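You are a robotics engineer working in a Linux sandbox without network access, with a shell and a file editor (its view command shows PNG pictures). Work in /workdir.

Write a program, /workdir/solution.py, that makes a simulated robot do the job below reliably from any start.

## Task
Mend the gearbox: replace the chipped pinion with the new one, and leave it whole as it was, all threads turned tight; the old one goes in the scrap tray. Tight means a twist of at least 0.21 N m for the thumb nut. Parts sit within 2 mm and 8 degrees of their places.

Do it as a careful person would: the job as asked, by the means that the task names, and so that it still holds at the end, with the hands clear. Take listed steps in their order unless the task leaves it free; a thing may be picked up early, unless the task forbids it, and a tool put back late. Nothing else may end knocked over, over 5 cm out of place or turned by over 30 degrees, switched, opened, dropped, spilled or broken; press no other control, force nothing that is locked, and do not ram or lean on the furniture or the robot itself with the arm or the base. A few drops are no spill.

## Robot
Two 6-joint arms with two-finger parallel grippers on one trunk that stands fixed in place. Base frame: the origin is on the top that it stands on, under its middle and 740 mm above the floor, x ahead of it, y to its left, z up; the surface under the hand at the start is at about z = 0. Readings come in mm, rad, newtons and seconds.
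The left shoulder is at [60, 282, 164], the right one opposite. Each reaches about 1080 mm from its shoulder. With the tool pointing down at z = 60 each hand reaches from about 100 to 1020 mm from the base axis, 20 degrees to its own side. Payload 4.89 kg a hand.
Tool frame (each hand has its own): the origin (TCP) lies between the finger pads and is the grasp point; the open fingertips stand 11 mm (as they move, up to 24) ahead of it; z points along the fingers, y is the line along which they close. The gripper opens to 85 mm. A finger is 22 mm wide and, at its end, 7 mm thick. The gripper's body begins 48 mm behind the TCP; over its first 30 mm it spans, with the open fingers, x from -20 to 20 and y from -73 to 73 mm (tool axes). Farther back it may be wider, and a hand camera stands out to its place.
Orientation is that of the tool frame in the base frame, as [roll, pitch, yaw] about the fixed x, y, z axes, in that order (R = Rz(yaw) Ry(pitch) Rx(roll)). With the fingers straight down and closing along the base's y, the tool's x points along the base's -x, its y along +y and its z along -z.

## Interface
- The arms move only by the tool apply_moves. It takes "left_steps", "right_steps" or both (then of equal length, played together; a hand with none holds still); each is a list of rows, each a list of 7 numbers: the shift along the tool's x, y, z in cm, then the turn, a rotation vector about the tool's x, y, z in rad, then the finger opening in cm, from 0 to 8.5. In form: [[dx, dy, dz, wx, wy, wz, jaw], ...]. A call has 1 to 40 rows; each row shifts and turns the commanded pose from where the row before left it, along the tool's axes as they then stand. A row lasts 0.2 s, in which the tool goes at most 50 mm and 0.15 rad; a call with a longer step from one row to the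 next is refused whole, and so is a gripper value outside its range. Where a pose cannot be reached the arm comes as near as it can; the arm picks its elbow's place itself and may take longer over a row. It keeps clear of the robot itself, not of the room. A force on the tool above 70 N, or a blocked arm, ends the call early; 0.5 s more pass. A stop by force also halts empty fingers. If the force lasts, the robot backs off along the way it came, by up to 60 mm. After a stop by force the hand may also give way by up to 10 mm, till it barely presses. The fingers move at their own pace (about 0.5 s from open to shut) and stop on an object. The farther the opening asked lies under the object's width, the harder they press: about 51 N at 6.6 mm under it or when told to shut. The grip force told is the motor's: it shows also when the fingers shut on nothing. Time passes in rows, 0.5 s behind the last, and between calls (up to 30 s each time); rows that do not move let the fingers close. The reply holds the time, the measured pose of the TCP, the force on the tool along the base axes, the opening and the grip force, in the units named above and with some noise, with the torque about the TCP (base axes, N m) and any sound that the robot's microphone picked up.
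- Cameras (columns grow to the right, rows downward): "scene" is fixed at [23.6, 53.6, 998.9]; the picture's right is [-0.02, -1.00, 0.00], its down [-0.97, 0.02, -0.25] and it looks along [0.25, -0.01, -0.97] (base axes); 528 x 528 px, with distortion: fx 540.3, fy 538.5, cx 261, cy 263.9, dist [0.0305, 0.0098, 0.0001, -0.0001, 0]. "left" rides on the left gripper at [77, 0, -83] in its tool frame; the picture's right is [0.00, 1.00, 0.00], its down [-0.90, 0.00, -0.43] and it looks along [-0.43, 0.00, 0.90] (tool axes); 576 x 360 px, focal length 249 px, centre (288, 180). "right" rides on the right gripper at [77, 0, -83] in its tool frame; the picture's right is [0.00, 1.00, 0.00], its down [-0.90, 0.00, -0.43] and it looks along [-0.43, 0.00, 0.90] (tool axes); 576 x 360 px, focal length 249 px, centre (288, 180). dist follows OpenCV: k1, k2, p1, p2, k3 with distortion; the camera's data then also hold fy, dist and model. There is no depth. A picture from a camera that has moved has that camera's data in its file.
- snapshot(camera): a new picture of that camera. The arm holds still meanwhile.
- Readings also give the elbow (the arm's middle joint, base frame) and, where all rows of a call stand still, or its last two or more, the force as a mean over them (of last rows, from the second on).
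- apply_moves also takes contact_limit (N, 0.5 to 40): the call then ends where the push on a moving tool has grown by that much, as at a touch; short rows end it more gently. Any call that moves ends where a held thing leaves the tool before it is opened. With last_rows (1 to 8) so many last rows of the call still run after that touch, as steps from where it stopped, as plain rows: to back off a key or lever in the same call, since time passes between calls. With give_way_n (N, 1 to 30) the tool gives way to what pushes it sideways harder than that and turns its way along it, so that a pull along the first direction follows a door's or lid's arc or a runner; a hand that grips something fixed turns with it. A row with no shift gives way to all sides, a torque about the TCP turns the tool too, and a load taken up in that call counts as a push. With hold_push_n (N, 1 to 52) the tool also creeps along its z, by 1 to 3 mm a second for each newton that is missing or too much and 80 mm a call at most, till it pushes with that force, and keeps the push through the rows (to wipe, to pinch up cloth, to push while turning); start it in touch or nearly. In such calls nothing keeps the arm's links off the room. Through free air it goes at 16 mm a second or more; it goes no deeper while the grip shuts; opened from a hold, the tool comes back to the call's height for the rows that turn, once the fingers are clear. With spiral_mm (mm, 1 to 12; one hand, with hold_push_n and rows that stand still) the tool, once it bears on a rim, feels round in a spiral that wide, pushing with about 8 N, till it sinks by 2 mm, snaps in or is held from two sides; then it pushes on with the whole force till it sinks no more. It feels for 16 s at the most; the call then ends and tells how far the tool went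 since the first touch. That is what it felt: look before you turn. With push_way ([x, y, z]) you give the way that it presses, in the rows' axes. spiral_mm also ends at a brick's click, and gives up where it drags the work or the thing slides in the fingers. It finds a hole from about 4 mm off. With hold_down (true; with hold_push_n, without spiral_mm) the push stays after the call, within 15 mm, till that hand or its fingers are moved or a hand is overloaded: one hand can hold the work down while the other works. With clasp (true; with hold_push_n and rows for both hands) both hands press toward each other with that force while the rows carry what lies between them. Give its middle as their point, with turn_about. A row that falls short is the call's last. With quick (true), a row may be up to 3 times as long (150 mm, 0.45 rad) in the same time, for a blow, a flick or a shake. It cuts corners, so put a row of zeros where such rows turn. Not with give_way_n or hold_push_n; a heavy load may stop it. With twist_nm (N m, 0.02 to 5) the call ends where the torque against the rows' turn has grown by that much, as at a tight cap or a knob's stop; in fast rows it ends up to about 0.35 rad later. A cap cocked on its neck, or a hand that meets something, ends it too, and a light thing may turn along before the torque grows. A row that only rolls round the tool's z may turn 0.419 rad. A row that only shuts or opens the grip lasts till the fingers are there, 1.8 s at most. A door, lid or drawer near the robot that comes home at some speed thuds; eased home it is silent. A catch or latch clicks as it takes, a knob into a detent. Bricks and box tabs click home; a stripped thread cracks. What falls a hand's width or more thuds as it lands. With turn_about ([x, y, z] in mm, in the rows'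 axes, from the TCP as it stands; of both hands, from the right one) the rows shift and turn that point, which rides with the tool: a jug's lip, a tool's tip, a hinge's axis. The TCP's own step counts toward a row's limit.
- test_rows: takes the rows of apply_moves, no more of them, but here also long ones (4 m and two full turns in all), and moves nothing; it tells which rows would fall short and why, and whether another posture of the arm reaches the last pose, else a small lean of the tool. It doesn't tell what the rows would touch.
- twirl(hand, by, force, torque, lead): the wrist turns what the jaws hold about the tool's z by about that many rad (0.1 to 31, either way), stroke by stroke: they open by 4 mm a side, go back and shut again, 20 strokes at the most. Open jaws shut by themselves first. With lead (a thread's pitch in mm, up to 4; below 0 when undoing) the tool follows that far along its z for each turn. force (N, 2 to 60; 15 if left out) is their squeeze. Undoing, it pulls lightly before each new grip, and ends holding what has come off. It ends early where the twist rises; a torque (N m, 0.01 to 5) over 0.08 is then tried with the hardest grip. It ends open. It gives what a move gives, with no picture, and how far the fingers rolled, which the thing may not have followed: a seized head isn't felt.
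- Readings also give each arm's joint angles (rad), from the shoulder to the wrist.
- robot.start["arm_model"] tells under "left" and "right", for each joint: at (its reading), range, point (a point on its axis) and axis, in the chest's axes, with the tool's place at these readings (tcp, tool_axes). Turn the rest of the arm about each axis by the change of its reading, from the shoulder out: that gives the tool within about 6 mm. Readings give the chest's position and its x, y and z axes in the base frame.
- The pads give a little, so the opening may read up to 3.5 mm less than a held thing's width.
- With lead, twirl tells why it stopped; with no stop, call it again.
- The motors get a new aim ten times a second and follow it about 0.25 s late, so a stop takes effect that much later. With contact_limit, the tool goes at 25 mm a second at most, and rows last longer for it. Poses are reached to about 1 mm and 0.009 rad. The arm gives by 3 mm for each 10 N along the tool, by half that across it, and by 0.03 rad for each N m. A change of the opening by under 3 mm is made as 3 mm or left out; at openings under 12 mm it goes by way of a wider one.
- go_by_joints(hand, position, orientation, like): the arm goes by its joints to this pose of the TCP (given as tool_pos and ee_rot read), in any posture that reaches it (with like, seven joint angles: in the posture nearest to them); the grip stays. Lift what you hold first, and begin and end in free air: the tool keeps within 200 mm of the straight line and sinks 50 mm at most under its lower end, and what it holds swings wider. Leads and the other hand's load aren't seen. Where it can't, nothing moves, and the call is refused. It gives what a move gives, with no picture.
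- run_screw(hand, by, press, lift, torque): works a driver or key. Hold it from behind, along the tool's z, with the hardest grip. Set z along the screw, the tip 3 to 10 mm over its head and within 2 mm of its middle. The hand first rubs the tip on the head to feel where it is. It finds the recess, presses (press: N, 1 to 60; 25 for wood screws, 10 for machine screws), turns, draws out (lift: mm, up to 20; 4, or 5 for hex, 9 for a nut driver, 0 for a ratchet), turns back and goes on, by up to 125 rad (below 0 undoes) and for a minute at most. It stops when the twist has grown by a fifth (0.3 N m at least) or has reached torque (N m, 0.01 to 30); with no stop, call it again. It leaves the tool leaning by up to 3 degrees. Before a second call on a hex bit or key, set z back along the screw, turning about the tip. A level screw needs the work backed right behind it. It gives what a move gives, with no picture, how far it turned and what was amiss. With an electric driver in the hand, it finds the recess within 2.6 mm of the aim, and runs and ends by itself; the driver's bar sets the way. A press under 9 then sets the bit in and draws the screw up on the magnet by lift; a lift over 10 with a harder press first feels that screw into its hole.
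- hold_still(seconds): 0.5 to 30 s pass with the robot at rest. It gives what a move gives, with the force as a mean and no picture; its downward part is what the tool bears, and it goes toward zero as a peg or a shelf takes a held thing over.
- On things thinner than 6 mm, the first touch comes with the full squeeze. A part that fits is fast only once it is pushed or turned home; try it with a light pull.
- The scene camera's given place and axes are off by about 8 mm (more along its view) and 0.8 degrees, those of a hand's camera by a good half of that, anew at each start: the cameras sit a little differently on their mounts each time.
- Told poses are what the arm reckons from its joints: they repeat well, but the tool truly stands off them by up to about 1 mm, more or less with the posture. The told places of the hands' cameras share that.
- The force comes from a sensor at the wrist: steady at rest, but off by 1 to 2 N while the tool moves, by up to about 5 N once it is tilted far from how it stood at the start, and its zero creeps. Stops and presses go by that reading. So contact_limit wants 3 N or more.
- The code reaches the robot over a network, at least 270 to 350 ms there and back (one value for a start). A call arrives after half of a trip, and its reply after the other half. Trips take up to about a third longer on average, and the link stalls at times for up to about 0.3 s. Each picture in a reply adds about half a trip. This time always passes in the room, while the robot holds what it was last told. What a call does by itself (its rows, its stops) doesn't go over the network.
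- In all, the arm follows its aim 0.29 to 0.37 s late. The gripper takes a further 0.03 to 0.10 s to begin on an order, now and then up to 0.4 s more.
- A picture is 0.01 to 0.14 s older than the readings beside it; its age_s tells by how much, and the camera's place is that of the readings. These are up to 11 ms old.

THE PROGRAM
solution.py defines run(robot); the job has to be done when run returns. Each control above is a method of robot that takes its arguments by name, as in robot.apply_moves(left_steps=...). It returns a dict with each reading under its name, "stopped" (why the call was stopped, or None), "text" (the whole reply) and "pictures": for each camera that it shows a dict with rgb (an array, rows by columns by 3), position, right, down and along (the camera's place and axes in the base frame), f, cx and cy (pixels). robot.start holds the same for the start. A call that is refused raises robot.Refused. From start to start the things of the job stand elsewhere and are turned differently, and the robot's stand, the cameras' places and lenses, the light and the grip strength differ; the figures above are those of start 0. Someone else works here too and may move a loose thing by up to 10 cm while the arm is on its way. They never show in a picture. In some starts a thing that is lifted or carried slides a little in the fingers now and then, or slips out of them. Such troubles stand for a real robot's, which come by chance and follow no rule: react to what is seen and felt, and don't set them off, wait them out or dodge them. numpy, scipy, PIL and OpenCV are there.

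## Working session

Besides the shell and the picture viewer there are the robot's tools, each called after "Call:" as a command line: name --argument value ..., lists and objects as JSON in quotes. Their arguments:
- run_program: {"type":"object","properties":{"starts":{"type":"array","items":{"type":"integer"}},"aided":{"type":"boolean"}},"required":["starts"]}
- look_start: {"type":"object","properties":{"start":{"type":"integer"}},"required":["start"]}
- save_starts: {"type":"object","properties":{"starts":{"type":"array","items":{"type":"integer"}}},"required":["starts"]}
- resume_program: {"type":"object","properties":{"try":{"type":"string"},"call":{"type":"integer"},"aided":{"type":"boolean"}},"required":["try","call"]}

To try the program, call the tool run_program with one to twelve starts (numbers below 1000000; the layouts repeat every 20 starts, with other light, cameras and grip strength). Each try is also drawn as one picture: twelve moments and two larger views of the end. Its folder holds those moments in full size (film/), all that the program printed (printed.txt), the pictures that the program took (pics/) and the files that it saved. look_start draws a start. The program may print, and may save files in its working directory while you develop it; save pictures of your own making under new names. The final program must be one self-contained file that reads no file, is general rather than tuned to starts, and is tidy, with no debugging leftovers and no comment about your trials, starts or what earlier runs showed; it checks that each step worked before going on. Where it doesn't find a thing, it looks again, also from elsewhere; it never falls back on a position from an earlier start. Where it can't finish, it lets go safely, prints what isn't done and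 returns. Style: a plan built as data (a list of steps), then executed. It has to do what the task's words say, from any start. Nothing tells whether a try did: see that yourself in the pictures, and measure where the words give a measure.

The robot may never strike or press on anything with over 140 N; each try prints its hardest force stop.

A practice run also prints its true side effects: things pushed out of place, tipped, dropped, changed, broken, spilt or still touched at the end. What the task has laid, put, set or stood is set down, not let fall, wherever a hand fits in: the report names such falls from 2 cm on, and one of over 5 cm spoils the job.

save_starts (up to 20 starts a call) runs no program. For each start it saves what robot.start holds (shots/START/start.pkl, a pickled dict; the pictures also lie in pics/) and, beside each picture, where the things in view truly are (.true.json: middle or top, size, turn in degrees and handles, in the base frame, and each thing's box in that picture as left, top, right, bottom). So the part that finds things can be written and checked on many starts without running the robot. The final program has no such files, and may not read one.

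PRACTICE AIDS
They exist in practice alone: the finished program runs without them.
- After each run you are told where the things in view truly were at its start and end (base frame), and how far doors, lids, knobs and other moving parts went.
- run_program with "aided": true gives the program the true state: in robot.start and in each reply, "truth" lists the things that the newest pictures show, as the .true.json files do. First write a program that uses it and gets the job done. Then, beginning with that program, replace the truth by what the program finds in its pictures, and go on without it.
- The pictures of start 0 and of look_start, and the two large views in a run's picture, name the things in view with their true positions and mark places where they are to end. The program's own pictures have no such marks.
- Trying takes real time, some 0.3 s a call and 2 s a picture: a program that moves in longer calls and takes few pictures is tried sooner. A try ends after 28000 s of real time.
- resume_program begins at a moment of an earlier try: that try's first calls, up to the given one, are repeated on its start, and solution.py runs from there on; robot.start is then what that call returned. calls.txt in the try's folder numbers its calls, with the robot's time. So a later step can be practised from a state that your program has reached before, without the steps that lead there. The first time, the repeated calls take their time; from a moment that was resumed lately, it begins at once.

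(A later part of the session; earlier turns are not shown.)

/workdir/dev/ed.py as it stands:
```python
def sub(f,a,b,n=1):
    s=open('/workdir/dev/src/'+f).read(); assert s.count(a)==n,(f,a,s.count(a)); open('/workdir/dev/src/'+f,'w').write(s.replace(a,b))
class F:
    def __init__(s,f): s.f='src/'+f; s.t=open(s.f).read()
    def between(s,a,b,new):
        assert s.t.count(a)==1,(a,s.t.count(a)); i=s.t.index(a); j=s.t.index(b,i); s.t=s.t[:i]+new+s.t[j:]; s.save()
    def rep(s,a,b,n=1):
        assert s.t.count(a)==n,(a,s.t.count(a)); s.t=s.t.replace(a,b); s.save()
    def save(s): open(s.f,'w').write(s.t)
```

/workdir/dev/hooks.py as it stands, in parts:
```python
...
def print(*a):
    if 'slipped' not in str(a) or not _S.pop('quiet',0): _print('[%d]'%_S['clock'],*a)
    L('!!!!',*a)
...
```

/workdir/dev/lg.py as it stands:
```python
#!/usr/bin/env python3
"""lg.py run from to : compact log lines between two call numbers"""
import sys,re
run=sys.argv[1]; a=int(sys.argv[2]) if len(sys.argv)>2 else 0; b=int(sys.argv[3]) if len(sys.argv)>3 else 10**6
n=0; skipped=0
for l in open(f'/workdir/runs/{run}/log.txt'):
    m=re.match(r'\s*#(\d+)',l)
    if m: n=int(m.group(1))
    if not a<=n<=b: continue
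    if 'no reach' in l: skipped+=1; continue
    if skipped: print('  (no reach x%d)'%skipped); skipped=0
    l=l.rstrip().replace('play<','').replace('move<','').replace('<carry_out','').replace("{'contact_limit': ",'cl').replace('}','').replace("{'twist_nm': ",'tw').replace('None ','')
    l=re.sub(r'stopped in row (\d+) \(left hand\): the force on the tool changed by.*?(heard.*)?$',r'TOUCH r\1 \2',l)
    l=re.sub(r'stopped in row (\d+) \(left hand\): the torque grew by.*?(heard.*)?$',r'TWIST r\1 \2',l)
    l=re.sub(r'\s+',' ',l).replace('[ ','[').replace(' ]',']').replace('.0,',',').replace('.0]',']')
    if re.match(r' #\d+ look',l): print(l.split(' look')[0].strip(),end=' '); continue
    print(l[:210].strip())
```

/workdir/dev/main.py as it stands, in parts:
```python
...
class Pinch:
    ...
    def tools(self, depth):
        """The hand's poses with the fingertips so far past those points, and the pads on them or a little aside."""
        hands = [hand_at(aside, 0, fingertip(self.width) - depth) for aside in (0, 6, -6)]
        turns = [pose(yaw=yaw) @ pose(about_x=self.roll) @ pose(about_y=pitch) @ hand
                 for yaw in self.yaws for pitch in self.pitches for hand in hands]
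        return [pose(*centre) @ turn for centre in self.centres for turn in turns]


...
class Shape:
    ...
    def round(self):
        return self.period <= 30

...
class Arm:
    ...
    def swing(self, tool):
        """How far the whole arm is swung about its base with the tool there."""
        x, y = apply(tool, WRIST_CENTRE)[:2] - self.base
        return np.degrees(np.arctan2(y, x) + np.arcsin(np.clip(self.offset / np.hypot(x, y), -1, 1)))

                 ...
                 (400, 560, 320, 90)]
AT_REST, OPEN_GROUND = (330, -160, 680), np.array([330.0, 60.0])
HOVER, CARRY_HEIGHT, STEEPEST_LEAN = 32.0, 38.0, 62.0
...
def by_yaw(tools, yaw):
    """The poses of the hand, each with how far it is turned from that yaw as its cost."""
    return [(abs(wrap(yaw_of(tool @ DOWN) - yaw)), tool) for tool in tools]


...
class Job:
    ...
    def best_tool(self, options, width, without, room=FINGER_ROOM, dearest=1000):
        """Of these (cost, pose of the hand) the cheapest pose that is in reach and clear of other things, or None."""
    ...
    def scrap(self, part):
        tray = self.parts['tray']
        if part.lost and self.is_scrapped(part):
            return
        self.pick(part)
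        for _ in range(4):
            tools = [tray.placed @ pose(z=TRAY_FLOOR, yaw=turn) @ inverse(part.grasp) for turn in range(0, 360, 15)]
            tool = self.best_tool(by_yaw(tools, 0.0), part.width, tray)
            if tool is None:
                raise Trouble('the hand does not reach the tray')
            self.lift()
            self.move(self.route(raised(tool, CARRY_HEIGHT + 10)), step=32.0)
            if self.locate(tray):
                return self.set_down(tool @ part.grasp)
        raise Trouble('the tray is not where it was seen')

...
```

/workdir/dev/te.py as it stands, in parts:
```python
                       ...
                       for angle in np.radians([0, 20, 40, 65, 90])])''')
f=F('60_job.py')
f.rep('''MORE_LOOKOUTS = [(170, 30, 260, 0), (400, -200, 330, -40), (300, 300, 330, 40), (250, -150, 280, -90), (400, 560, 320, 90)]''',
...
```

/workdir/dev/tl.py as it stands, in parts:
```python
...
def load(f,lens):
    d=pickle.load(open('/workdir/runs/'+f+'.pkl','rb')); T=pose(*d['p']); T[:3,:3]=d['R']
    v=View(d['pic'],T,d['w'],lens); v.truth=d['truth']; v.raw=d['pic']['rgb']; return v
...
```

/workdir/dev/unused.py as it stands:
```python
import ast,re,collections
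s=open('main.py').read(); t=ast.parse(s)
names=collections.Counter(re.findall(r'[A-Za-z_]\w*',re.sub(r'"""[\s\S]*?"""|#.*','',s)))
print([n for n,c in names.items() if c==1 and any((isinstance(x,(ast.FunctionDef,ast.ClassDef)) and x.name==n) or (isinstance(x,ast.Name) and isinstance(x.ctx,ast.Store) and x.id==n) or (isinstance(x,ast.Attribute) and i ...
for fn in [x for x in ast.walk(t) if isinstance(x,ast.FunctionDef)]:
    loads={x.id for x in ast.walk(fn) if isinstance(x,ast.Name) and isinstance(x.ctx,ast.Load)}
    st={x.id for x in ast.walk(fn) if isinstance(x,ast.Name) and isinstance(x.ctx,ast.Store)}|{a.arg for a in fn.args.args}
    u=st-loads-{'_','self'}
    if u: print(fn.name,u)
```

```bash
cd /workdir; f=$(ls shots/2/pics/*scene*.true.json | head -1); head -c 1500 $f; echo; ./dev/lg.py 026_start2 440 480 2>/dev/null | cut -c1-260 | head -40
```

```text
{"time_s": 0.0, "things": [{"name": "ring gear", "centre": [250.0, 70.0, 25.0], "size": [144.0, 144.0, 18.0], "yaw": -90.0, "tilt": 0, "foot_top_z": [16.0, 34.0], "box": [205, 267, 275, 337]}, {"name": "sun gear", "centre": [250.0, 70.0, 49.0], "size": [34.0, 34.0, 86.0], "yaw": -90.0, "tilt": 0, "foot_top_z": [6.0, 92.0], "box": [234, 304, 246, 310]}, {"name": "pinion", "centre": [378.0, 73.0, 14.0], "size": [50.0, 49.0, 28.0], "yaw": -92.0, "tilt": 0, "foot_top_z": [0.0, 28.0], "box": [223, 235, 246, 258]}, {"name": "pinion", "centre": [288.0, 70.0, 30.0], "size": [50.0, 49.0, 28.0], "yaw": 10.0, "tilt": 0, "foot_top_z": [16.0, 44.0], "box": [227, 272, 250, 288]}, {"name": "pinion", "centre": [231.0, 102.0, 30.0], "size": [50.0, 49.0, 28.0], "yaw": 130.0, "tilt": 0, "foot_top_z": [16.0, 44.0], "box": [212, 305, 237, 324]}, {"name": "pin spider", "centre": [259.0, 70.0, 54.0], "size": [84.0, 75.0, 20.0], "yaw":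 -90.0, "tilt": 0, "foot_top_z": [44.0, 64.0], "box": [219, 276, 261, 314]}, {"name": "bearing bridge", "centre": [250.0, 70.0, 71.0], "size": [220.0, 30.0, 10.0], "yaw": -90.0, "tilt": 0, "foot_top_z": [66.0, 76.0], "box": [183, 283, 295, 309]}, {"name": "thumb nut", "centre": [250.0, 165.0, 87.0], "size": [30.0, 30.0, 21.0], "yaw": -90.0, "tilt": 0, "foot_top_z": [76.0, 97.0], "box": [181, 289, 197, 306]}, {"name": "thumb nut", "centre": [250.0, -25.0, 87.0], "size": [30.0, 30.0, 21.0], "yaw": -90.0, "tilt": 0, "foot_top_z": [76.0, 97.0], "box": [280, 282, 295, 298]}
```

```bash
cd /workdir; python3 - <<'E'
import json,glob
for s in range(20):
    d=json.load(open(glob.glob(f'shots/{s}/pics/*scene*.true.json')[0]))
    out=[]
    for it in d['things']:
        n=it['name']
        if any(k in n for k in ('tray','ring')) or (n=='pinion' and it['centre'][2]<20):
            out.append((n,[round(v) for v in it['centre'][:2]],round(it['yaw'])))
    print(s,out)
E
ls runs/026_start2 | head; grep -n "out of reach\|other arm" runs/026_start*/log.txt | cut -c1-330 | head -20
```

```text
calls.txt
film
film.png
log.txt
pics
printed.txt
s000.pkl
s001.pkl
s016.pkl
s027.pkl
runs/026_start2/log.txt:109:  #128 t323 play<set_down<park n16 {'contact_limit': 3} (386.6 -302.7 60.8 y-166.8 t60.5) F [-2.9 -5.3  3.1] T0.68 w29.6 g49 left hand out of reach, approached as far as the arm can: row 3 (row 3: the arm would meet the other arm; short by 4.0 mm and 0.0 rad)
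runs/026_start2/log.txt:186:  #191 t466 play<move<_move n16  (163.2 -218.0 90.6 y1.4 t0.7) F [ 0.3  0.7 -1.2] T-0.01 w21.7 g49 left hand out of reach, approached as far as the arm can: row 15 (row 15: the arm would meet the other arm; short by 4.0 mm and 0.017 rad)
runs/026_start2/log.txt:316:  #298 t689 move<look_from<look_at n36  (325.6 259.0 58.5 y2.0 t18.0) F [-0.2 -0.8  0.5] T0.07 w85.1 g0 left hand out of reach, approached as far as the arm can: row 18 (row 18: the arm would meet the robot's body; short by 1.0 mm and 0.122 rad)
runs/026_start3/log.txt:467:  #426 t1051 play<set_down<park n15 {'contact_limit': 3} (243.0 -58.1 54.5 y-119.2 t60.0) F [0.3 0.9 0.3] T0.04 w29.2 g40 left hand out of reach, approached as far as the arm can: row 3 (row 3: the arm would meet the other arm; short by 3.0 mm and 0.0 rad)
runs/026_start3/log.txt:483:  #442 t1068 move<look_from<look_at n22  (164.2 -125.2 78.2 y-110.0 t34.3) F [-0.3  1.  -0.7] T-0.02 w85.2 g0 left hand out of reach, approached as far as the arm can: row 11 (row 11: the arm would meet the other arm; short by 10.0 mm and 0.087 rad)Traceback (most recent call last):
  File "<stdin>", line 8, in <module>
KeyError: 'centre'
```

```bash
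cd /workdir; python3 - <<'E'
import json,glob
for s in range(20):
    d=json.load(open(glob.glob(f'shots/{s}/pics/*scene*.true.json')[0]))
    out=[]
    for it in d['things']:
        n=it['name']; c=it.get('centre') or it.get('top') or it.get('middle')
        if c is None: continue
        if any(k in n for k in ('tray','ring')) or (n=='pinion' and c[2]<20):
            out.append((n,[round(v) for v in c[:2]],round(it.get('yaw',0))))
    print(s,out)
E
sed -n 175,200p runs/026_start2/log.txt | cut -c1-250
```

```text
0 [('ring gear', [300, 120], -90), ('pinion', [313, -100], 110), ('bearing bridge', [300, 120], -90), ('scrap tray', [177, -96], -125)]
1 [('ring gear', [200, 120], -90), ('pinion', [172, -82], 166), ('bearing bridge', [200, 120], -90), ('scrap tray', [157, -209], -125), ('bearing carton', [610, 680], -86)]
2 [('ring gear', [250, 70], -90), ('pinion', [378, 73], -92), ('bearing bridge', [250, 70], -90), ('scrap tray', [164, -222], -69)]
3 [('ring gear', [300, 120], -90), ('pinion', [206, -92], 23), ('bearing bridge', [300, 120], -90), ('scrap tray', [336, -195], -39), ('scrap tray', [336, -195], -39)]
4 [('ring gear', [300, 120], -90), ('pinion', [225, -59], 123), ('bearing bridge', [300, 120], -90), ('scrap tray', [271, -173], 86)]
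5 [('ring gear', [300, 120], -90), ('bearing bridge', [300, 120], -90)]
6 [('ring gear', [300, 120], -90), ('pinion', [213, -76], -125), ('bearing bridge', [300, 120], -90), ('scrap tray', [323, -125], -97)]
7 [('ring gear', [300, 120], -90), ('pinion', [137, -100], -140), ('bearing bridge', [300, 120], -90), ('scrap tray', [356, -158], -67), ('scrap tray', [356, -158], -67)]
8 [('ring gear', [250, 70], -90), ('pinion', [145, -109], 61), ('bearing bridge', [250, 70], -90), ('scrap tray', [260, -220], -175)]
9 [('ring gear', [300, 120], -90), ('pinion', [353, -112], 63), ('bearing bridge', [300, 120], -90)]
10 [('ring gear', [300, 120], -90), ('pinion', [224, -102], 95), ('bearing bridge', [300, 120], -90), ('scrap tray', [350, -189], -60), ('scrap tray', [350, -189], -60)]
11 [('ring gear', [250, 70], -90), ('pinion', [184, -138], 93), ('bearing bridge', [250, 70], -90), ('scrap tray', [348, -213], -62), ('scrap tray', [348, -213], -62)]
12 [('ring gear', [250, 120], -90), ('pinion', [222, -65], -67), ('bearing bridge', [250, 120], -90), ('scrap tray', [297, -228], -104)]
13 [('ring gear', [300, 120], -90), ('pinion', [300, -70], 13), ('bearing bridge', [300, 120], -90)]
14 [('ring gear', [300, 70], -90), ('pinion', [349, -137], -14), ('bearing bridge', [300, 70], -90), ('scrap tray', [173, -179], -45)]
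15 [('ring gear', [300, 120], -90), ('pinion', [249, -34], -18), ('bearing bridge', [300, 120], -90), ('scrap tray', [233, -180], 163), ('scrap tray', [233, -180], 163)]
16 [('ring gear', [300, 120], -90), ('pinion', [307, -75], -57), ('bearing bridge', [300, 120], -90), ('scrap tray', [384, -211], -56), ('scrap tray', [384, -211], -56)]
17 [('ring gear', [250, 70], -90), ('pinion', [297, -146], 4), ('bearing bridge', [250, 70], -90), ('scrap tray', [163, -183], -22)]
18 [('ring gear', [300, 120], -90), ('pinion', [344, -42], 134), ('bearing bridge', [300, 120], -90), ('scrap tray', [312, -224], -114)]
19 [('ring gear', [300, 120], -90), ('bearing bridge', [300, 120], -90), ('scrap tray', [353, -186], -103), ('scrap tray', [353, -186], -103)]
STEP find the chipped pinion t447
  #183 t451 move<look_from<find_chipped n10  (309.1 69.5 139.4 y-0.3 t0.0) F [ 0.2  0.6 -0.6] T0.01 w40.7 g0 
  #184 look look_from
STEP put the chipped pinion in the scrap tray t451
  #185 t456 play<move<_move n15  (230.6 37.8 72.0 y60.1 t0.4) F [ 0.1  0.4 -0.4] T0.02 w35.0 g0 
  #186 t458 play<move<_move n6 {'contact_limit': 5} (230.5 37.7 55.6 y60.1 t0.4) F [ 0.2  0.6 -0.4] T0.01 w35.0 g0 
  #187 t459 play<seize<g n1  (230.8 37.6 55.3 y60.1 t0.4) F [ 1.1 -0.1 -0.1] T0.01 w21.7 g49 
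    = seize chipped pinion None (230.2 37.7 16.0 y-9.9 t0.0) mid [230.2  37.7  30. ] grasp (-0.5 0.6 -39.3 y-70.1 t0.4) score None TRUE [231.0, 37.0, 30.0] y-110.0 t0
  #188 look pick
    = pick chipped pinion None (230.2 37.7 16.0 y-9.9 t0.0) mid [230.2  37.7  30. ] grasp (-0.5 0.6 -39.3 y-70.1 t0.4) score [0.19] TRUE [231.0, 38.0, 30.0] y-109.0 t0
  #190 t462 play<move<_move n4  (230.0 37.7 106.3 y60.1 t0.4) F [ 0.5  0.2 -1.5] T0.01 w21.7 g49 
  #191 t466 play<move<_move n16  (163.2 -218.0 90.6 y1.4 t0.7) F [ 0.3  0.7 -1.2] T-0.01 w21.7 g49 left hand out of reach, approached as far as the arm can: row 15 (row 15: the arm would meet the other arm; short by 4.0 mm and 0.017 rad)
!!!! Could not put the chipped pinion in the scrap tray: the hand does not reach there.
  #193 t469 play<move<_move n6  (220.8 -105.6 77.6 y-0.0 t0.0) F [ 0.   0.5 -1.1] T-0.01 w21.7 g49 
  #194 look set_down
    = track_held chipped pinion None (220.3 -105.1 37.2 y-68.2 t0.3) mid [ 220.4 -105.1   51.2] grasp (-0.5 0.5 -40.4 y-68.2 t0.3) score 0.62 TRUE [221.0, -106.0, 52.0] y-169.0 t0
  #195 t474 play<set_down<park n15 {'contact_limit': 3} (219.9 -105.9 39.3 y-1.8 t0.3) F [ 0.3  0.3 -0.2] T0.01 w21.7 g49 stopped in row 14 (left hand): the force on the tool changed by as much as was asked; the commanded pose now lies on the row's l
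  #196 t476 play<release<set_down n5  (220.0 -105.9 71.6 y-1.8 t0.3) F [ 0.3  0.2 -0.8] T-0.02 w34.6 g0 
  #198 t478 play<move<_move n2  (219.2 -104.7 71.4 y5.1 t0.1) F [ 0.4  0.1 -0.7] T-0.02 w34.6 g0 
  #199 look locate
    = locate chipped pinion True (218.8 -105.8 0.2 y-70.8 t0.0) mid [ 218.8 -105.8   14.2]  score 0.83 TRUE [220.0, -106.0, 14.0] y-171.0 t0
  #200 t481 play<move<_move n9 {'contact_limit': 5} (219.0 -106.3 39.8 y5.0 t0.0) F [ 0.3  0.1 -0.6] T0.01 w34.6 g0 
  #201 t483 play<seize<g n1  (219.0 -106.3 40.0 y5.0 t0.1) F [ 0.1  0.1 -0.1] T0.00 w22.0 g48 
    = seize chipped pinion None (218.8 -105.8 0.2 y-70.8 t0.0) mid [ 218.8 -105.8   14.2] grasp (-0.3 0.5 -39.8 y-75.8 t0.1) score None TRUE [220.0, -106.0, 14.0] y-171.0 t0
  #202 look pick
    = pick chipped pinion None (218.7 -105.8 0.2 y-70.7 t0.0) mid [ 218.7 -105.8   14.2] grasp (-0.3 0.6 -39.8 y-75.7 t0.1) score [0.76] TRUE [220.0, -106.0, 14.0] y-171.0 t0
```

```bash
cd /workdir/dev; cp -r src src_027; python3 - <<'E'
from ed import *
f=F('60_job.py')
f.rep("AT_REST, OPEN_GROUND = (330, -160, 680)","AT_REST, OPEN_GROUND = (270, -140, 700)")
f.rep("tool = self.best_tool(by_yaw(tools, 0.0), part.width, tray)","tool = self.best_tool(by_yaw(tools, self.arm.swing(tools[0])), part.width, tray)")
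E
diff -r src src_027; ./build.sh; python3 unused.py; awk 'length>120' ../solution.py | wc -l; cmp main.py ../solution.py && echo clean; grep -n "open(\|pickle\|import " ../solution.py
```

```text
diff -r src/60_job.py src_027/60_job.py
8c8
< AT_REST, OPEN_GROUND = (270, -140, 700), np.array([330.0, 60.0])
---
> AT_REST, OPEN_GROUND = (330, -160, 680), np.array([330.0, 60.0])
625c625
<             tool = self.best_tool(by_yaw(tools, self.arm.swing(tools[0])), part.width, tray)
---
>             tool = self.best_tool(by_yaw(tools, 0.0), part.width, tray)
1532 main.py
['numpy', '__post_init__', 'run']
0
clean
7:import itertools
8:import re
9:from contextlib import suppress
10:from dataclasses import dataclass, field
12:import cv2
13:import numpy as np
14:from scipy.spatial.transform import Rotation
```

Call:
run_program --starts '[100,101,102,103,104,105,106,107,108,109,114,117]'

```text
start 100: the program ran to its end; ended at 646 s after 222 calls; force stops 0; side effects: none; picture: runs/028_start100/film.png
truly, at the start (base frame, mm): ring gear middle [300.0, 120.0, 25.0], turned -90.0 degrees; sun gear middle [300.0, 120.0, 49.0], turned -90.0 degrees; pinion middle [313.0, -100.0, 14.0], turned 110.0 degrees; pinion middle [338.0, 120.0, 30.0], turned 10.0 degrees; pinion middle [281.0, 152.0, 30.0], turned 130.0 degrees; pin spider middle [309.0, 120.0, 54.0], turned -90.0 degrees; bearing bridge middle [300.0, 120.0, 71.0], turned -90.0 degrees; thumb nut middle [300.0, 215.0, 87.0], turned -90.0 degrees; thumb nut middle [300.0, 25.0, 87.0], turned -90.0 degrees; drive knob middle [300.0, 120.0, 94.0], turned -90.0 degrees; chipped pinion middle [281.0, 88.0, 30.0], turned -110.0 degrees; scrap tray top [177.0, -96.0, 4.0], turned -125.0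 degrees; circlip carton middle [710.0, -210.0, 30.0], turned -86.0 degrees; gearbox leaflet middle [585.0, 116.0, 133.0], turned -77.0 degrees; grease carton middle [710.0, -325.0, 26.0], turned -91.0 degrees; shim carton middle [710.0, 450.0, 22.0], turned -96.0 degrees
truly, at the end (base frame, mm): ring gear middle [300.0, 120.0, 25.0], turned -90.0 degrees; sun gear middle [300.0, 120.0, 49.0], turned -91.0 degrees; pinion middle [281.0, 88.0, 30.0], turned 171.0 degrees; pinion middle [338.0, 120.0, 30.0], turned 10.0 degrees; pinion middle [281.0, 152.0, 30.0], turned 130.0 degrees; pin spider middle [310.0, 120.0, 54.0], turned -90.0 degrees; bearing bridge middle [300.0, 119.0, 71.0], turned -90.0 degrees; thumb nut middle [300.0, 215.0, 87.0], turned 122.0 degrees; thumb nut middle [300.0, 25.0, 87.0], turned 124.0 degrees; drive knob middle [300.0, 120.0, 94.0], turned -90.0 degrees; chipped pinion middle [176.0, -96.0, 18.0], turned 132.0 degrees; scrap tray top [177.0, -96.0, 4.0], turned -125.0 degrees; gearbox leaflet middle [585.0, 116.0, 133.0], turned -77.0 degrees; scrap tray middle [177.0, -96.0, 15.0], turned -125.0 degrees
The gearbox is mended.

start 101: the program ran to its end; ended at 640 s after 221 calls; force stops 0; side effects: none; picture: runs/028_start101/film.png
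truly, at the start (base frame, mm): ring gear middle [200.0, 120.0, 25.0], turned -90.0 degrees; sun gear middle [200.0, 120.0, 49.0], turned -90.0 degrees; pinion middle [172.0, -82.0, 14.0], turned 166.0 degrees; pinion middle [238.0, 120.0, 30.0], turned 10.0 degrees; pinion middle [181.0, 152.0, 30.0], turned 130.0 degrees; pin spider middle [209.0, 120.0, 54.0], turned -90.0 degrees; bearing bridge middle [200.0, 120.0, 71.0], turned -90.0 degrees; thumb nut middle [200.0, 215.0, 87.0], turned -90.0 degrees; thumb nut middle [200.0, 25.0, 87.0], turned -90.0 degrees; drive knob middle [200.0, 120.0, 94.0], turned -90.0 degrees; chipped pinion middle [181.0, 88.0, 30.0], turned -110.0 degrees; scrap tray top [157.0, -209.0, 4.0], turned -125.0 degrees; gearbox leaflet middle [471.0, 142.0, 133.0], turned -92.0 degrees; circlip carton middle [610.0, -210.0, 30.0], turned -86.0 degrees; shim carton middle [610.0, 450.0, 22.0], turned -96.0 degrees; grease carton middle [610.0, -325.0, 26.0], turned -91.0 degrees
truly, at the end (base frame, mm): ring gear middle [200.0, 120.0, 25.0], turned -90.0 degrees; sun gear middle [200.0, 120.0, 49.0], turned -90.0 degrees; pinion middle [182.0, 88.0, 30.0], turned -150.0 degrees; pinion middle [238.0, 120.0, 30.0], turned 10.0 degrees; pinion middle [181.0, 153.0, 30.0], turned 130.0 degrees; pin spider middle [210.0, 120.0, 54.0], turned -90.0 degrees; bearing bridge middle [200.0, 120.0, 71.0], turned -90.0 degrees; thumb nut middle [200.0, 215.0, 87.0], turned 116.0 degrees; thumb nut middle [200.0, 25.0, 87.0], turned 79.0 degrees; drive knob middle [200.0, 120.0, 94.0], turned -90.0 degrees; chipped pinion middle [157.0, -207.0, 18.0], turned 123.0 degrees; scrap tray top [157.0, -209.0, 4.0], turned -125.0 degrees; gearbox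 leaflet middle [471.0, 142.0, 133.0], turned -92.0 degrees; scrap tray middle [157.0, -209.0, 15.0], turned -125.0 degrees
The gearbox is mended.

start 102: the program ran to its end; ended at 633 s after 221 calls; force stops 0; side effects: none; picture: runs/028_start102/film.png
truly, at the start (base frame, mm): ring gear middle [250.0, 70.0, 25.0], turned -90.0 degrees; sun gear middle [250.0, 70.0, 49.0], turned -90.0 degrees; pinion middle [378.0, 73.0, 14.0], turned -92.0 degrees; pinion middle [231.0, 102.0, 30.0], turned 130.0 degrees; pin spider middle [259.0, 70.0, 54.0], turned -90.0 degrees; bearing bridge middle [250.0, 70.0, 71.0], turned -90.0 degrees; thumb nut middle [250.0, 165.0, 87.0], turned -90.0 degrees; thumb nut middle [250.0, -25.0, 87.0], turned -90.0 degrees; drive knob middle [250.0, 70.0, 94.0], turned -90.0 degrees; chipped pinion middle [231.0, 37.0, 30.0], turned -110.0 degrees; circlip carton middle [660.0, -260.0, 30.0], turned -86.0 degrees; grease carton middle [660.0, -375.0, 26.0], turned -91.0 degrees; gearbox leaflet middle [523.0, 53.0, 133.0], turned -88.0 degrees; shim carton middle [660.0, 400.0, 22.0], turned -96.0 degrees
truly, at the end (base frame, mm): ring gear middle [250.0, 70.0, 25.0], turned -90.0 degrees; sun gear middle [250.0, 70.0, 49.0], turned -89.0 degrees; pinion middle [231.0, 37.0, 30.0], turned -30.0 degrees; pinion middle [288.0, 70.0, 30.0], turned 10.0 degrees; pinion middle [231.0, 102.0, 30.0], turned 130.0 degrees; pin spider middle [260.0, 70.0, 54.0], turned -90.0 degrees; bearing bridge middle [251.0, 69.0, 71.0], turned -90.0 degrees; thumb nut middle [250.0, 165.0, 87.0], turned 122.0 degrees; thumb nut middle [250.0, -25.0, 86.0], turned 74.0 degrees; drive knob middle [250.0, 70.0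, 94.0], turned -91.0 degrees; chipped pinion middle [164.0, -223.0, 18.0], turned 116.0 degrees; scrap tray top [164.0, -222.0, 4.0], turned -69.0 degrees; gearbox leaflet middle [523.0, 53.0, 133.0], turned -88.0 degrees; scrap tray middle [164.0, -222.0, 15.0], turned -69.0 degrees
The gearbox is mended.

start 103: the simulator could not run this start; take another

start 104: the program ran to its end; ended at 615 s after 224 calls; force stops 0; side effects: none; picture: runs/028_start104/film.png
truly, at the start (base frame, mm): ring gear middle [300.0, 120.0, 25.0], turned -90.0 degrees; pinion middle [225.0, -59.0, 14.0], turned 123.0 degrees; pinion middle [338.0, 120.0, 30.0], turned 10.0 degrees; pinion middle [281.0, 152.0, 30.0], turned 130.0 degrees; pin spider middle [309.0, 120.0, 54.0], turned -90.0 degrees; bearing bridge middle [300.0, 120.0, 71.0], turned -90.0 degrees; thumb nut middle [300.0, 215.0, 87.0], turned -90.0 degrees; thumb nut middle [300.0, 25.0, 87.0], turned -90.0 degrees; drive knob middle [300.0, 120.0, 94.0], turned -90.0 degrees; chipped pinion middle [281.0, 88.0, 30.0], turned -110.0 degrees; scrap tray top [271.0, -173.0, 4.0], turned 86.0 degrees; gearbox leaflet middle [611.0, 109.0, 133.0], turned -103.0 degrees; circlip carton middle [710.0, -210.0, 30.0], turned -86.0 degrees; shim carton middle [710.0, 450.0, 22.0], turned -96.0 degrees; seal carton middle [710.0, 565.0, 26.0], turned -91.0 degrees; grease carton middle [710.0, -325.0, 26.0], turned -91.0 degrees
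truly, at the end (base frame, mm): ring gear middle [300.0, 120.0, 25.0], turned -90.0 degrees; sun gear middle [300.0, 120.0, 49.0], turned -90.0 degrees; pinion middle [281.0, 87.0, 30.0], turned 150.0 degrees; pinion middle [338.0, 120.0, 30.0], turned 10.0 degrees; pinion middle [281.0, 153.0, 30.0], turned 130.0 degrees; pin spider middle [310.0, 120.0, 54.0], turned -90.0 degrees; bearing bridge middle [301.0, 120.0, 71.0], turned -90.0 degrees; thumb nut middle [300.0, 215.0, 87.0], turned 127.0 degrees; thumb nut middle [300.0, 25.0, 87.0], turned 120.0 degrees; drive knob middle [300.0, 120.0, 94.0], turned -90.0 degrees; chipped pinion middle [273.0, -173.0, 18.0], turned 136.0 degrees; scrap tray top [271.0, -173.0, 4.0], turned 86.0 degrees; gearbox leaflet middle [611.0, 109.0, 133.0], turned -103.0 degrees; scrap tray middle [271.0, -173.0, 15.0], turned 86.0 degrees
The gearbox is mended.

start 105: the program ran to its end; ended at 617 s after 221 calls; force stops 0; side effects: none; picture: runs/028_start105/film.png
truly, at the start (base frame, mm): ring gear middle [300.0, 120.0, 25.0], turned -90.0 degrees; sun gear middle [300.0, 120.0, 49.0], turned -90.0 degrees; pinion middle [338.0, 120.0, 30.0], turned 10.0 degrees; pinion middle [281.0, 152.0, 30.0], turned 130.0 degrees; pin spider middle [309.0, 120.0, 54.0], turned -90.0 degrees; bearing bridge middle [300.0, 120.0, 71.0], turned -90.0 degrees; thumb nut middle [300.0, 215.0, 87.0], turned -90.0 degrees; thumb nut middle [300.0, 25.0, 87.0], turned -90.0 degrees; drive knob middle [300.0, 120.0, 94.0], turned -90.0 degrees; chipped pinion middle [281.0, 88.0, 30.0], turned -110.0 degrees; shim carton middle [710.0, 450.0, 22.0], turned -96.0 degrees; seal carton middle [710.0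, 565.0, 26.0], turned -91.0 degrees; circlip carton middle [710.0, -210.0, 30.0], turned -86.0 degrees; gearbox leaflet middle [566.0, 124.0, 133.0], turned -87.0 degrees; bearing carton middle [710.0, 680.0, 30.0], turned -86.0 degrees; grease carton middle [710.0, -325.0, 26.0], turned -91.0 degrees
truly, at the end (base frame, mm): ring gear middle [300.0, 120.0, 25.0], turned -90.0 degrees; sun gear middle [300.0, 120.0, 49.0], turned -91.0 degrees; pinion middle [282.0, 88.0, 30.0], turned -90.0 degrees; pinion middle [338.0, 120.0, 30.0], turned 10.0 degrees; pinion middle [281.0, 153.0, 30.0], turned 130.0 degrees; pin spider middle [309.0, 120.0, 54.0], turned -90.0 degrees; bearing bridge middle [300.0, 120.0, 71.0], turned -91.0 degrees; thumb nut middle [300.0, 215.0, 87.0], turned 128.0 degrees; thumb nut middle [300.0, 25.0, 87.0], turned 123.0 degrees; drive knob middle [300.0, 120.0, 94.0], turned -90.0 degrees; chipped pinion middle [210.0, -214.0, 18.0], turned 131.0 degrees; scrap tray top [211.0, -214.0, 4.0], turned -86.0 degrees; gearbox leaflet middle [566.0, 124.0, 133.0], turned -87.0 degrees; scrap tray middle [211.0, -214.0, 15.0], turned -86.0 degrees
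The gearbox is mended.

start 106: the program ran to its end; ended at 745 s after 264 calls; force stops 0; side effects: none; picture: runs/028_start106/film.png
truly, at the start (base frame, mm): ring gear middle [300.0, 120.0, 25.0], turned -90.0 degrees; sun gear middle [300.0, 120.0, 49.0], turned -90.0 degrees; pinion middle [338.0, 120.0, 30.0], turned 10.0 degrees; pinion middle [281.0, 152.0, 30.0], turned 130.0 degrees; pin spider middle [309.0, 120.0, 54.0], turned -90.0 degrees; bearing bridge middle [300.0, 120.0, 71.0], turned -90.0 degrees; thumb nut middle [300.0, 215.0, 87.0], turned -90.0 degrees; thumb nut middle [300.0, 25.0, 87.0], turned -90.0 degrees; drive knob middle [300.0, 120.0, 94.0], turned -90.0 degrees; chipped pinion middle [281.0, 88.0, 30.0], turned -110.0 degrees; gearbox leaflet middle [531.0, 80.0, 133.0], turned -90.0 degrees; circlip carton middle [710.0, -210.0, 30.0], turned -86.0 degrees; shim carton middle [710.0, 450.0, 22.0], turned -96.0 degrees; scrap tray middle [323.0, -125.0, 15.0], turned -97.0 degrees; seal carton middle [710.0, 565.0, 26.0], turned -91.0 degrees; grease carton middle [710.0, -325.0, 26.0], turned -91.0 degrees
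truly, at the end (base frame, mm): ring gear middle [300.0, 120.0, 25.0], turned -90.0 degrees; sun gear middle [300.0, 120.0, 49.0], turned -89.0 degrees; pinion middle [282.0, 88.0, 30.0], turned -50.0 degrees; pinion middle [337.0, 120.0, 30.0], turned 10.0 degrees; pinion middle [281.0, 153.0, 30.0], turned 130.0 degrees; pin spider middle [310.0, 120.0, 54.0], turned -90.0 degrees; bearing bridge middle [300.0, 120.0, 71.0], turned -90.0 degrees; thumb nut middle [300.0, 215.0, 87.0], turned 127.0 degrees; thumb nut middle [300.0, 25.0, 87.0], turned -41.0 degrees; drive knob middle [300.0, 120.0, 94.0], turned -89.0 degrees; chipped pinion middle [323.0, -124.0, 18.0], turned 133.0 degrees; scrap tray top [323.0, -125.0, 4.0], turned -97.0 degrees; gearbox leaflet middle [531.0, 80.0, 133.0], turned -90.0 degrees; scrap tray middle [323.0, -125.0, 15.0], turned -97.0 degrees
Could not screw the right nut on: the thread of the right nut has not caught.
The gearbox is mended.

start 107: the program ran to its end; ended at 609 s after 221 calls; force stops 0; side effects: none; picture: runs/028_start107/film.png
truly, at the start (base frame, mm): ring gear middle [300.0, 120.0, 25.0], turned -90.0 degrees; sun gear middle [300.0, 120.0, 49.0], turned -90.0 degrees; pinion middle [137.0, -100.0, 14.0], turned -140.0 degrees; pinion middle [338.0, 120.0, 30.0], turned 10.0 degrees; pinion middle [281.0, 152.0, 30.0], turned 130.0 degrees; pin spider middle [309.0, 120.0, 54.0], turned -90.0 degrees; bearing bridge middle [300.0, 120.0, 71.0], turned -90.0 degrees; thumb nut middle [300.0, 215.0, 87.0], turned -90.0 degrees; thumb nut middle [300.0, 25.0, 87.0], turned -90.0 degrees; drive knob middle [300.0, 120.0, 94.0], turned -90.0 degrees; chipped pinion middle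 [281.0, 88.0, 30.0], turned -110.0 degrees; scrap tray top [356.0, -158.0, 4.0], turned -67.0 degrees; gearbox leaflet middle [606.0, 159.0, 133.0], turned -103.0 degrees; circlip carton middle [710.0, -210.0, 30.0], turned -86.0 degrees; shim carton middle [710.0, 450.0, 22.0], turned -96.0 degrees; scrap tray middle [356.0, -158.0, 15.0], turned -67.0 degrees
truly, at the end (base frame, mm): ring gear middle [300.0, 120.0, 25.0], turned -90.0 degrees; sun gear middle [300.0, 120.0, 49.0], turned -91.0 degrees; pinion middle [281.0, 87.0, 30.0], turned -70.0 degrees; pinion middle [338.0, 120.0, 30.0], turned 10.0 degrees; pinion middle [281.0, 152.0, 30.0], turned 130.0 degrees; pin spider middle [310.0, 120.0, 54.0], turned -90.0 degrees; bearing bridge middle [300.0, 120.0, 71.0], turned -90.0 degrees; thumb nut middle [300.0, 215.0, 87.0], turned 124.0 degrees; thumb nut middle [300.0, 25.0, 87.0], turned 118.0 degrees; drive knob middle [300.0, 120.0, 94.0], turned -91.0 degrees; chipped pinion middle [357.0, -158.0, 18.0], turned 143.0 degrees; scrap tray top [356.0, -158.0, 4.0], turned -67.0 degrees; gearbox leaflet middle [606.0, 159.0, 133.0], turned -103.0 degrees; scrap tray middle [356.0, -158.0, 15.0], turned -67.0 degrees
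The gearbox is mended.

start 108: the program ran to its end; ended at 713 s after 248 calls; force stops 0; side effects: none; picture: runs/028_start108/film.png
truly, at the start (base frame, mm): ring gear middle [250.0, 70.0, 25.0], turned -90.0 degrees; sun gear middle [250.0, 70.0, 49.0], turned -90.0 degrees; pinion middle [145.0, -109.0, 14.0], turned 61.0 degrees; pinion middle [288.0, 70.0, 30.0], turned 10.0 degrees; pinion middle [231.0, 102.0, 30.0], turned 130.0 degrees; pin spider middle [259.0, 70.0, 54.0], turned -90.0 degrees; bearing bridge middle [250.0, 70.0, 71.0], turned -90.0 degrees; thumb nut middle [250.0, 165.0, 87.0], turned -90.0 degrees; thumb nut middle [250.0, -25.0, 87.0], turned -90.0 degrees; drive knob middle [250.0, 70.0, 94.0], turned -90.0 degrees; chipped pinion middle [231.0, 37.0, 30.0], turned -110.0 degrees; scrap tray top [260.0, -220.0, 4.0], turned -175.0 degrees; circlip carton middle [660.0, -260.0, 30.0], turned -86.0 degrees; grease carton middle [660.0, -375.0, 26.0], turned -91.0 degrees; gearbox leaflet middle [484.0, 33.0, 133.0], turned -83.0 degrees; shim carton middle [660.0, 400.0, 22.0], turned -96.0 degrees
truly, at the end (base frame, mm): ring gear middle [250.0, 70.0, 25.0], turned -90.0 degrees; sun gear middle [250.0, 70.0, 49.0], turned -89.0 degrees; pinion middle [231.0, 37.0, 30.0], turned 130.0 degrees; pinion middle [288.0, 70.0, 30.0], turned 10.0 degrees; pinion middle [231.0, 102.0, 30.0], turned 130.0 degrees; pin spider middle [260.0, 70.0, 54.0], turned -90.0 degrees; bearing bridge middle [250.0, 69.0, 71.0], turned -90.0 degrees; thumb nut middle [250.0, 165.0, 87.0], turned 125.0 degrees; thumb nut middle [250.0, -25.0, 87.0], turned -35.0 degrees; drive knob middle [250.0, 70.0, 94.0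], turned -92.0 degrees; chipped pinion middle [259.0, -221.0, 18.0], turned 125.0 degrees; scrap tray top [260.0, -220.0, 4.0], turned -175.0 degrees; gearbox leaflet middle [484.0, 33.0, 133.0], turned -83.0 degrees; scrap tray middle [260.0, -220.0, 15.0], turned -175.0 degrees
Could not put the chipped pinion in the scrap tray: the chipped pinion has slipped out of the fingers.
The gearbox is mended.

start 109: the program ran to its end; ended at 618 s after 221 calls; force stops 0; side effects: none; picture: runs/028_start109/film.png
truly, at the start (base frame, mm): ring gear middle [300.0, 120.0, 25.0], turned -90.0 degrees; sun gear middle [300.0, 120.0, 49.0], turned -90.0 degrees; pinion middle [353.0, -112.0, 14.0], turned 63.0 degrees; pinion middle [338.0, 120.0, 30.0], turned 10.0 degrees; pinion middle [281.0, 152.0, 30.0], turned 130.0 degrees; pin spider middle [309.0, 120.0, 54.0], turned -90.0 degrees; bearing bridge middle [300.0, 120.0, 71.0], turned -90.0 degrees; thumb nut middle [300.0, 215.0, 87.0], turned -90.0 degrees; thumb nut middle [300.0, 25.0, 87.0], turned -90.0 degrees; drive knob middle [300.0, 120.0, 94.0], turned -90.0 degrees; chipped pinion middle [281.0, 87.0, 30.0], turned -110.0 degrees; gearbox leaflet middle [531.0, 25.0, 133.0], turned -94.0 degrees; circlip carton middle [710.0, -210.0, 30.0], turned -86.0 degrees; shim carton middle [710.0, 450.0, 22.0], turned -96.0 degrees; grease carton middle [710.0, -325.0, 26.0], turned -91.0 degrees; seal carton middle [710.0, 565.0, 26.0], turned -91.0 degrees
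truly, at the end (base frame, mm): ring gear middle [300.0, 120.0, 25.0], turned -90.0 degrees; sun gear middle [300.0, 120.0, 49.0], turned -89.0 degrees; pinion middle [282.0, 87.0, 30.0], turned 130.0 degrees; pinion middle [338.0, 120.0, 30.0], turned 10.0 degrees; pinion middle [281.0, 152.0, 30.0], turned 130.0 degrees; pin spider middle [310.0, 120.0, 54.0], turned -90.0 degrees; bearing bridge middle [300.0, 119.0, 71.0], turned -90.0 degrees; thumb nut middle [300.0, 215.0, 86.0], turned 113.0 degrees; thumb nut middle [300.0, 25.0, 87.0], turned 121.0 degrees; drive knob middle [300.0, 120.0, 94.0], turned -89.0 degrees; chipped pinion middle [211.0, -194.0, 18.0], turned 124.0 degrees; scrap tray top [212.0, -196.0, 4.0], turned -85.0 degrees; gearbox leaflet middle [531.0, 25.0, 133.0], turned -94.0 degrees; scrap tray middle [212.0, -196.0, 15.0], turned -85.0 degrees
The gearbox is mended.

start 114: the program ran to its end; ended at 671 s after 224 calls; force stops 0; side effects: none; picture: runs/028_start114/film.png
truly, at the start (base frame, mm): ring gear middle [300.0, 70.0, 25.0], turned -90.0 degrees; sun gear middle [300.0, 70.0, 49.0], turned -90.0 degrees; pinion middle [349.0, -137.0, 14.0], turned -14.0 degrees; pinion middle [338.0, 70.0, 30.0], turned 10.0 degrees; pinion middle [281.0, 102.0, 30.0], turned 130.0 degrees; pin spider middle [309.0, 70.0, 54.0], turned -90.0 degrees; bearing bridge middle [300.0, 70.0, 71.0], turned -90.0 degrees; thumb nut middle [300.0, 165.0, 87.0], turned -90.0 degrees; thumb nut middle [300.0, -25.0, 87.0], turned -90.0 degrees; drive knob middle [300.0, 70.0, 94.0], turned -90.0 degrees; chipped pinion middle [281.0, 37.0, 30.0], turned -110.0 degrees; scrap tray top [173.0, -179.0, 4.0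], turned -45.0 degrees; gearbox leaflet middle [542.0, 86.0, 133.0], turned -75.0 degrees; circlip carton middle [710.0, -260.0, 30.0], turned -86.0 degrees; grease carton middle [710.0, -375.0, 26.0], turned -91.0 degrees; shim carton middle [710.0, 400.0, 22.0], turned -96.0 degrees
truly, at the end (base frame, mm): ring gear middle [300.0, 70.0, 25.0], turned -90.0 degrees; sun gear middle [300.0, 70.0, 49.0], turned -88.0 degrees; pinion middle [281.0, 37.0, 30.0], turned 30.0 degrees; pinion middle [338.0, 70.0, 30.0], turned 10.0 degrees; pinion middle [281.0, 103.0, 30.0], turned 130.0 degrees; pin spider middle [310.0, 70.0, 54.0], turned -90.0 degrees; bearing bridge middle [300.0, 69.0, 71.0], turned -90.0 degrees; thumb nut middle [300.0, 165.0, 87.0], turned 119.0 degrees; thumb nut middle [300.0, -25.0, 87.0], turned 117.0 degrees; drive knob middle [300.0, 70.0, 94.0], turned -89.0 degrees; chipped pinion middle [172.0, -180.0, 18.0], turned 120.0 degrees; scrap tray top [173.0, -180.0, 4.0], turned -45.0 degrees; gearbox leaflet middle [542.0, 86.0, 133.0], turned -75.0 degrees; scrap tray middle [173.0, -180.0, 15.0], turned -45.0 degrees
The gearbox is mended.

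start 117: the program ran to its end; ended at 615 s after 222 calls; force stops 0; side effects: none; picture: runs/028_start117/film.png
truly, at the start (base frame, mm): ring gear middle [250.0, 70.0, 25.0], turned -90.0 degrees; sun gear middle [250.0, 70.0, 49.0], turned -90.0 degrees; pinion middle [297.0, -146.0, 14.0], turned 4.0 degrees; pinion middle [288.0, 70.0, 30.0], turned 10.0 degrees; pinion middle [231.0, 102.0, 30.0], turned 130.0 degrees; pin spider middle [259.0, 70.0, 54.0], turned -90.0 degrees; bearing bridge middle [250.0, 70.0, 71.0], turned -90.0 degrees; thumb nut middle [250.0, 165.0, 87.0], turned -90.0 degrees; thumb nut middle [250.0, -25.0, 87.0], turned -90.0 degrees; drive knob middle [250.0, 70.0, 94.0], turned -90.0 degrees; chipped pinion middle [231.0, 38.0, 30.0], turned -110.0 degrees; scrap tray top [163.0, -183.0, 4.0], turned -22.0 degrees; gearbox leaflet middle [584.0, 26.0, 133.0], turned -78.0 degrees; circlip carton middle [660.0, -260.0, 30.0], turned -86.0 degrees; grease carton middle [660.0, -375.0, 26.0], turned -91.0 degrees; shim carton middle [660.0, 400.0, 22.0], turned -96.0 degrees
truly, at the end (base frame, mm): ring gear middle [250.0, 70.0, 25.0], turned -90.0 degrees; sun gear middle [250.0, 70.0, 49.0], turned -90.0 degrees; pinion middle [231.0, 38.0, 30.0], turned 50.0 degrees; pinion middle [288.0, 70.0, 30.0], turned 10.0 degrees; pinion middle [231.0, 102.0, 30.0], turned 130.0 degrees; pin spider middle [260.0, 70.0, 54.0], turned -90.0 degrees; bearing bridge middle [250.0, 70.0, 71.0], turned -90.0 degrees; thumb nut middle [250.0, 165.0, 87.0], turned 123.0 degrees; thumb nut middle [250.0, -25.0, 87.0], turned 111.0 degrees; drive knob middle [250.0, 70.0, 94.0], turned -90.0 degrees; chipped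 pinion middle [163.0, -182.0, 18.0], turned 118.0 degrees; scrap tray top [163.0, -184.0, 4.0], turned -22.0 degrees; scrap tray middle [163.0, -184.0, 15.0], turned -22.0 degrees; gearbox leaflet middle [584.0, 26.0, 133.0], turned -78.0 degrees
The gearbox is mended.
```

View /workdir/runs/028_start106/film.png

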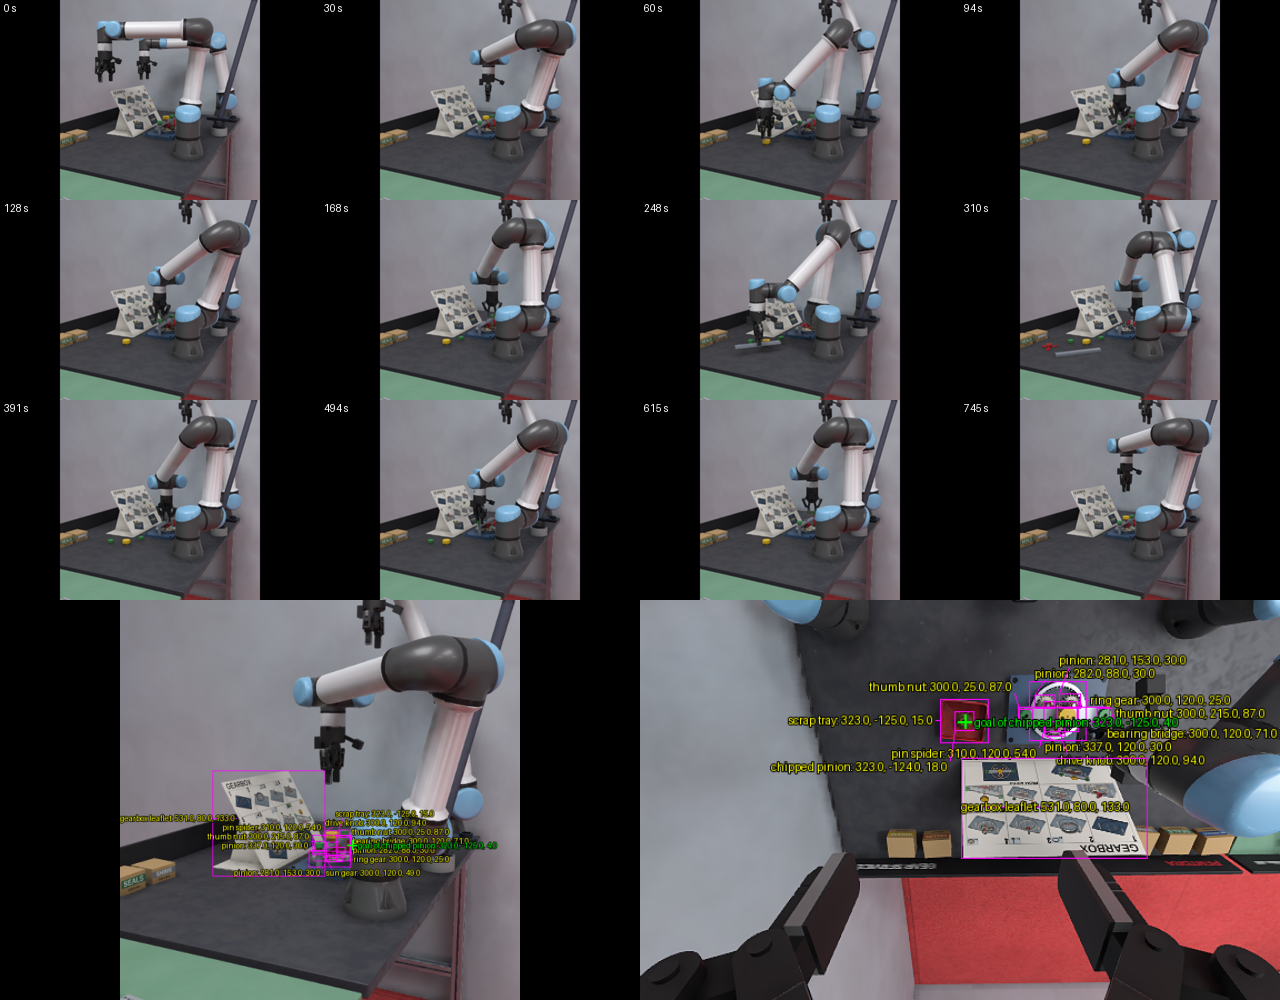

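```bash
cd /workdir/runs; ls 028_start106; for s in 100 101 102 104 105 106 107 108 109 114 117; do echo == $s; grep -i twirl 028_start$s/calls.txt | cut -c1-300; done; sed -n 150,240p 028_start106/calls.txt | cut -c1-170
```

```text
calls.txt
film
film.png
pics
printed.txt
solution.py
== 100
170 502.5 s twirl
202 606.2 s twirl
== 101
169 496.2 s twirl
201 602.2 s twirl
== 102
169 492.6 s twirl
201 594.9 s twirl
== 104
172 476.8 s twirl
204 575.6 s twirl
== 105
169 477.4 s twirl
201 579.0 s twirl
== 106
169 493.8 s twirl
244 703.5 s twirl
== 107
169 473.7 s twirl
201 571.0 s twirl
== 108
191 547.9 s twirl
228 672.2 s twirl
== 109
169 480.3 s twirl
201 578.6 s twirl
== 114
172 529.7 s twirl
204 628.9 s twirl
== 117
170 474.3 s twirl
202 576.4 s twirl
150 420.7 s apply_moves
151 425.9 s apply_moves
152 430.8 s apply_moves
153 435.6 s apply_moves
154 439.6 s apply_moves
155 444.5 s apply_moves
156 448.1 s apply_moves
157 453.0 s apply_moves
158 456.9 s apply_moves
159 461.8 s apply_moves
160 465.4 s apply_moves
161 470.2 s apply_moves
162 472.2 s apply_moves
163 474.4 s apply_moves
164 474.8 s snapshot
165 477.0 s apply_moves
166 479.2 s apply_moves
167 480.7 s apply_moves
168 481.1 s snapshot
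169 493.8 s twirl
170 495.9 s apply_moves
171 496.2 s snapshot
172 497.0 s test_rows
173 500.5 s apply_moves
174 500.8 s snapshot
175 504.1 s apply_moves
176 506.2 s apply_moves
177 506.7 s snapshot
178 513.1 s apply_moves
179 513.5 s snapshot
180 516.9 s apply_moves
181 521.3 s apply_moves
182 523.3 s apply_moves
183 523.7 s test_rows
184 524.9 s apply_moves
185 531.4 s apply_moves
186 532.8 s apply_moves
187 534.9 s apply_moves
188 535.3 s test_rows
189 540.4 s apply_moves
190 540.8 s snapshot
191 541.3 s test_rows
192 546.0 s apply_moves
193 546.4 s snapshot
194 546.9 s test_rows
195 551.5 s apply_moves
196 551.9 s snapshot
197 557.4 s test_rows
198 560.9 s apply_moves
199 563.7 s apply_moves
200 565.1 s apply_moves
201 565.6 s test_rows
202 570.8 s apply_moves
203 571.1 s snapshot
204 574.8 s apply_moves
205 577.0 s apply_moves
206 577.4 s test_rows
207 582.1 s apply_moves
208 582.5 s snapshot
209 583.1 s test_rows
210 587.8 s apply_moves
211 588.2 s snapshot
212 588.7 s test_rows
213 595.2 s apply_moves
214 595.6 s snapshot
215 599.3 s test_rows
216 601.8 s apply_moves
217 602.1 s snapshot
218 605.2 s apply_moves
219 606.7 s apply_moves
220 607.0 s snapshot
221 614.6 s apply_moves
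222 615.0 s snapshot
223 618.5 s apply_moves
224 622.6 s apply_moves
225 624.7 s apply_moves
226 629.7 s apply_moves
227 633.8 s apply_moves
228 639.0 s apply_moves
229 643.5 s apply_moves
230 648.3 s apply_moves
231 653.1 s apply_moves
232 658.4 s apply_moves
233 662.8 s apply_moves
234 668.0 s apply_moves
235 673.6 s apply_moves
236 679.0 s apply_moves
237 680.9 s apply_moves
238 683.6 s apply_moves
239 683.9 s snapshot
240 686.2 s apply_moves
```

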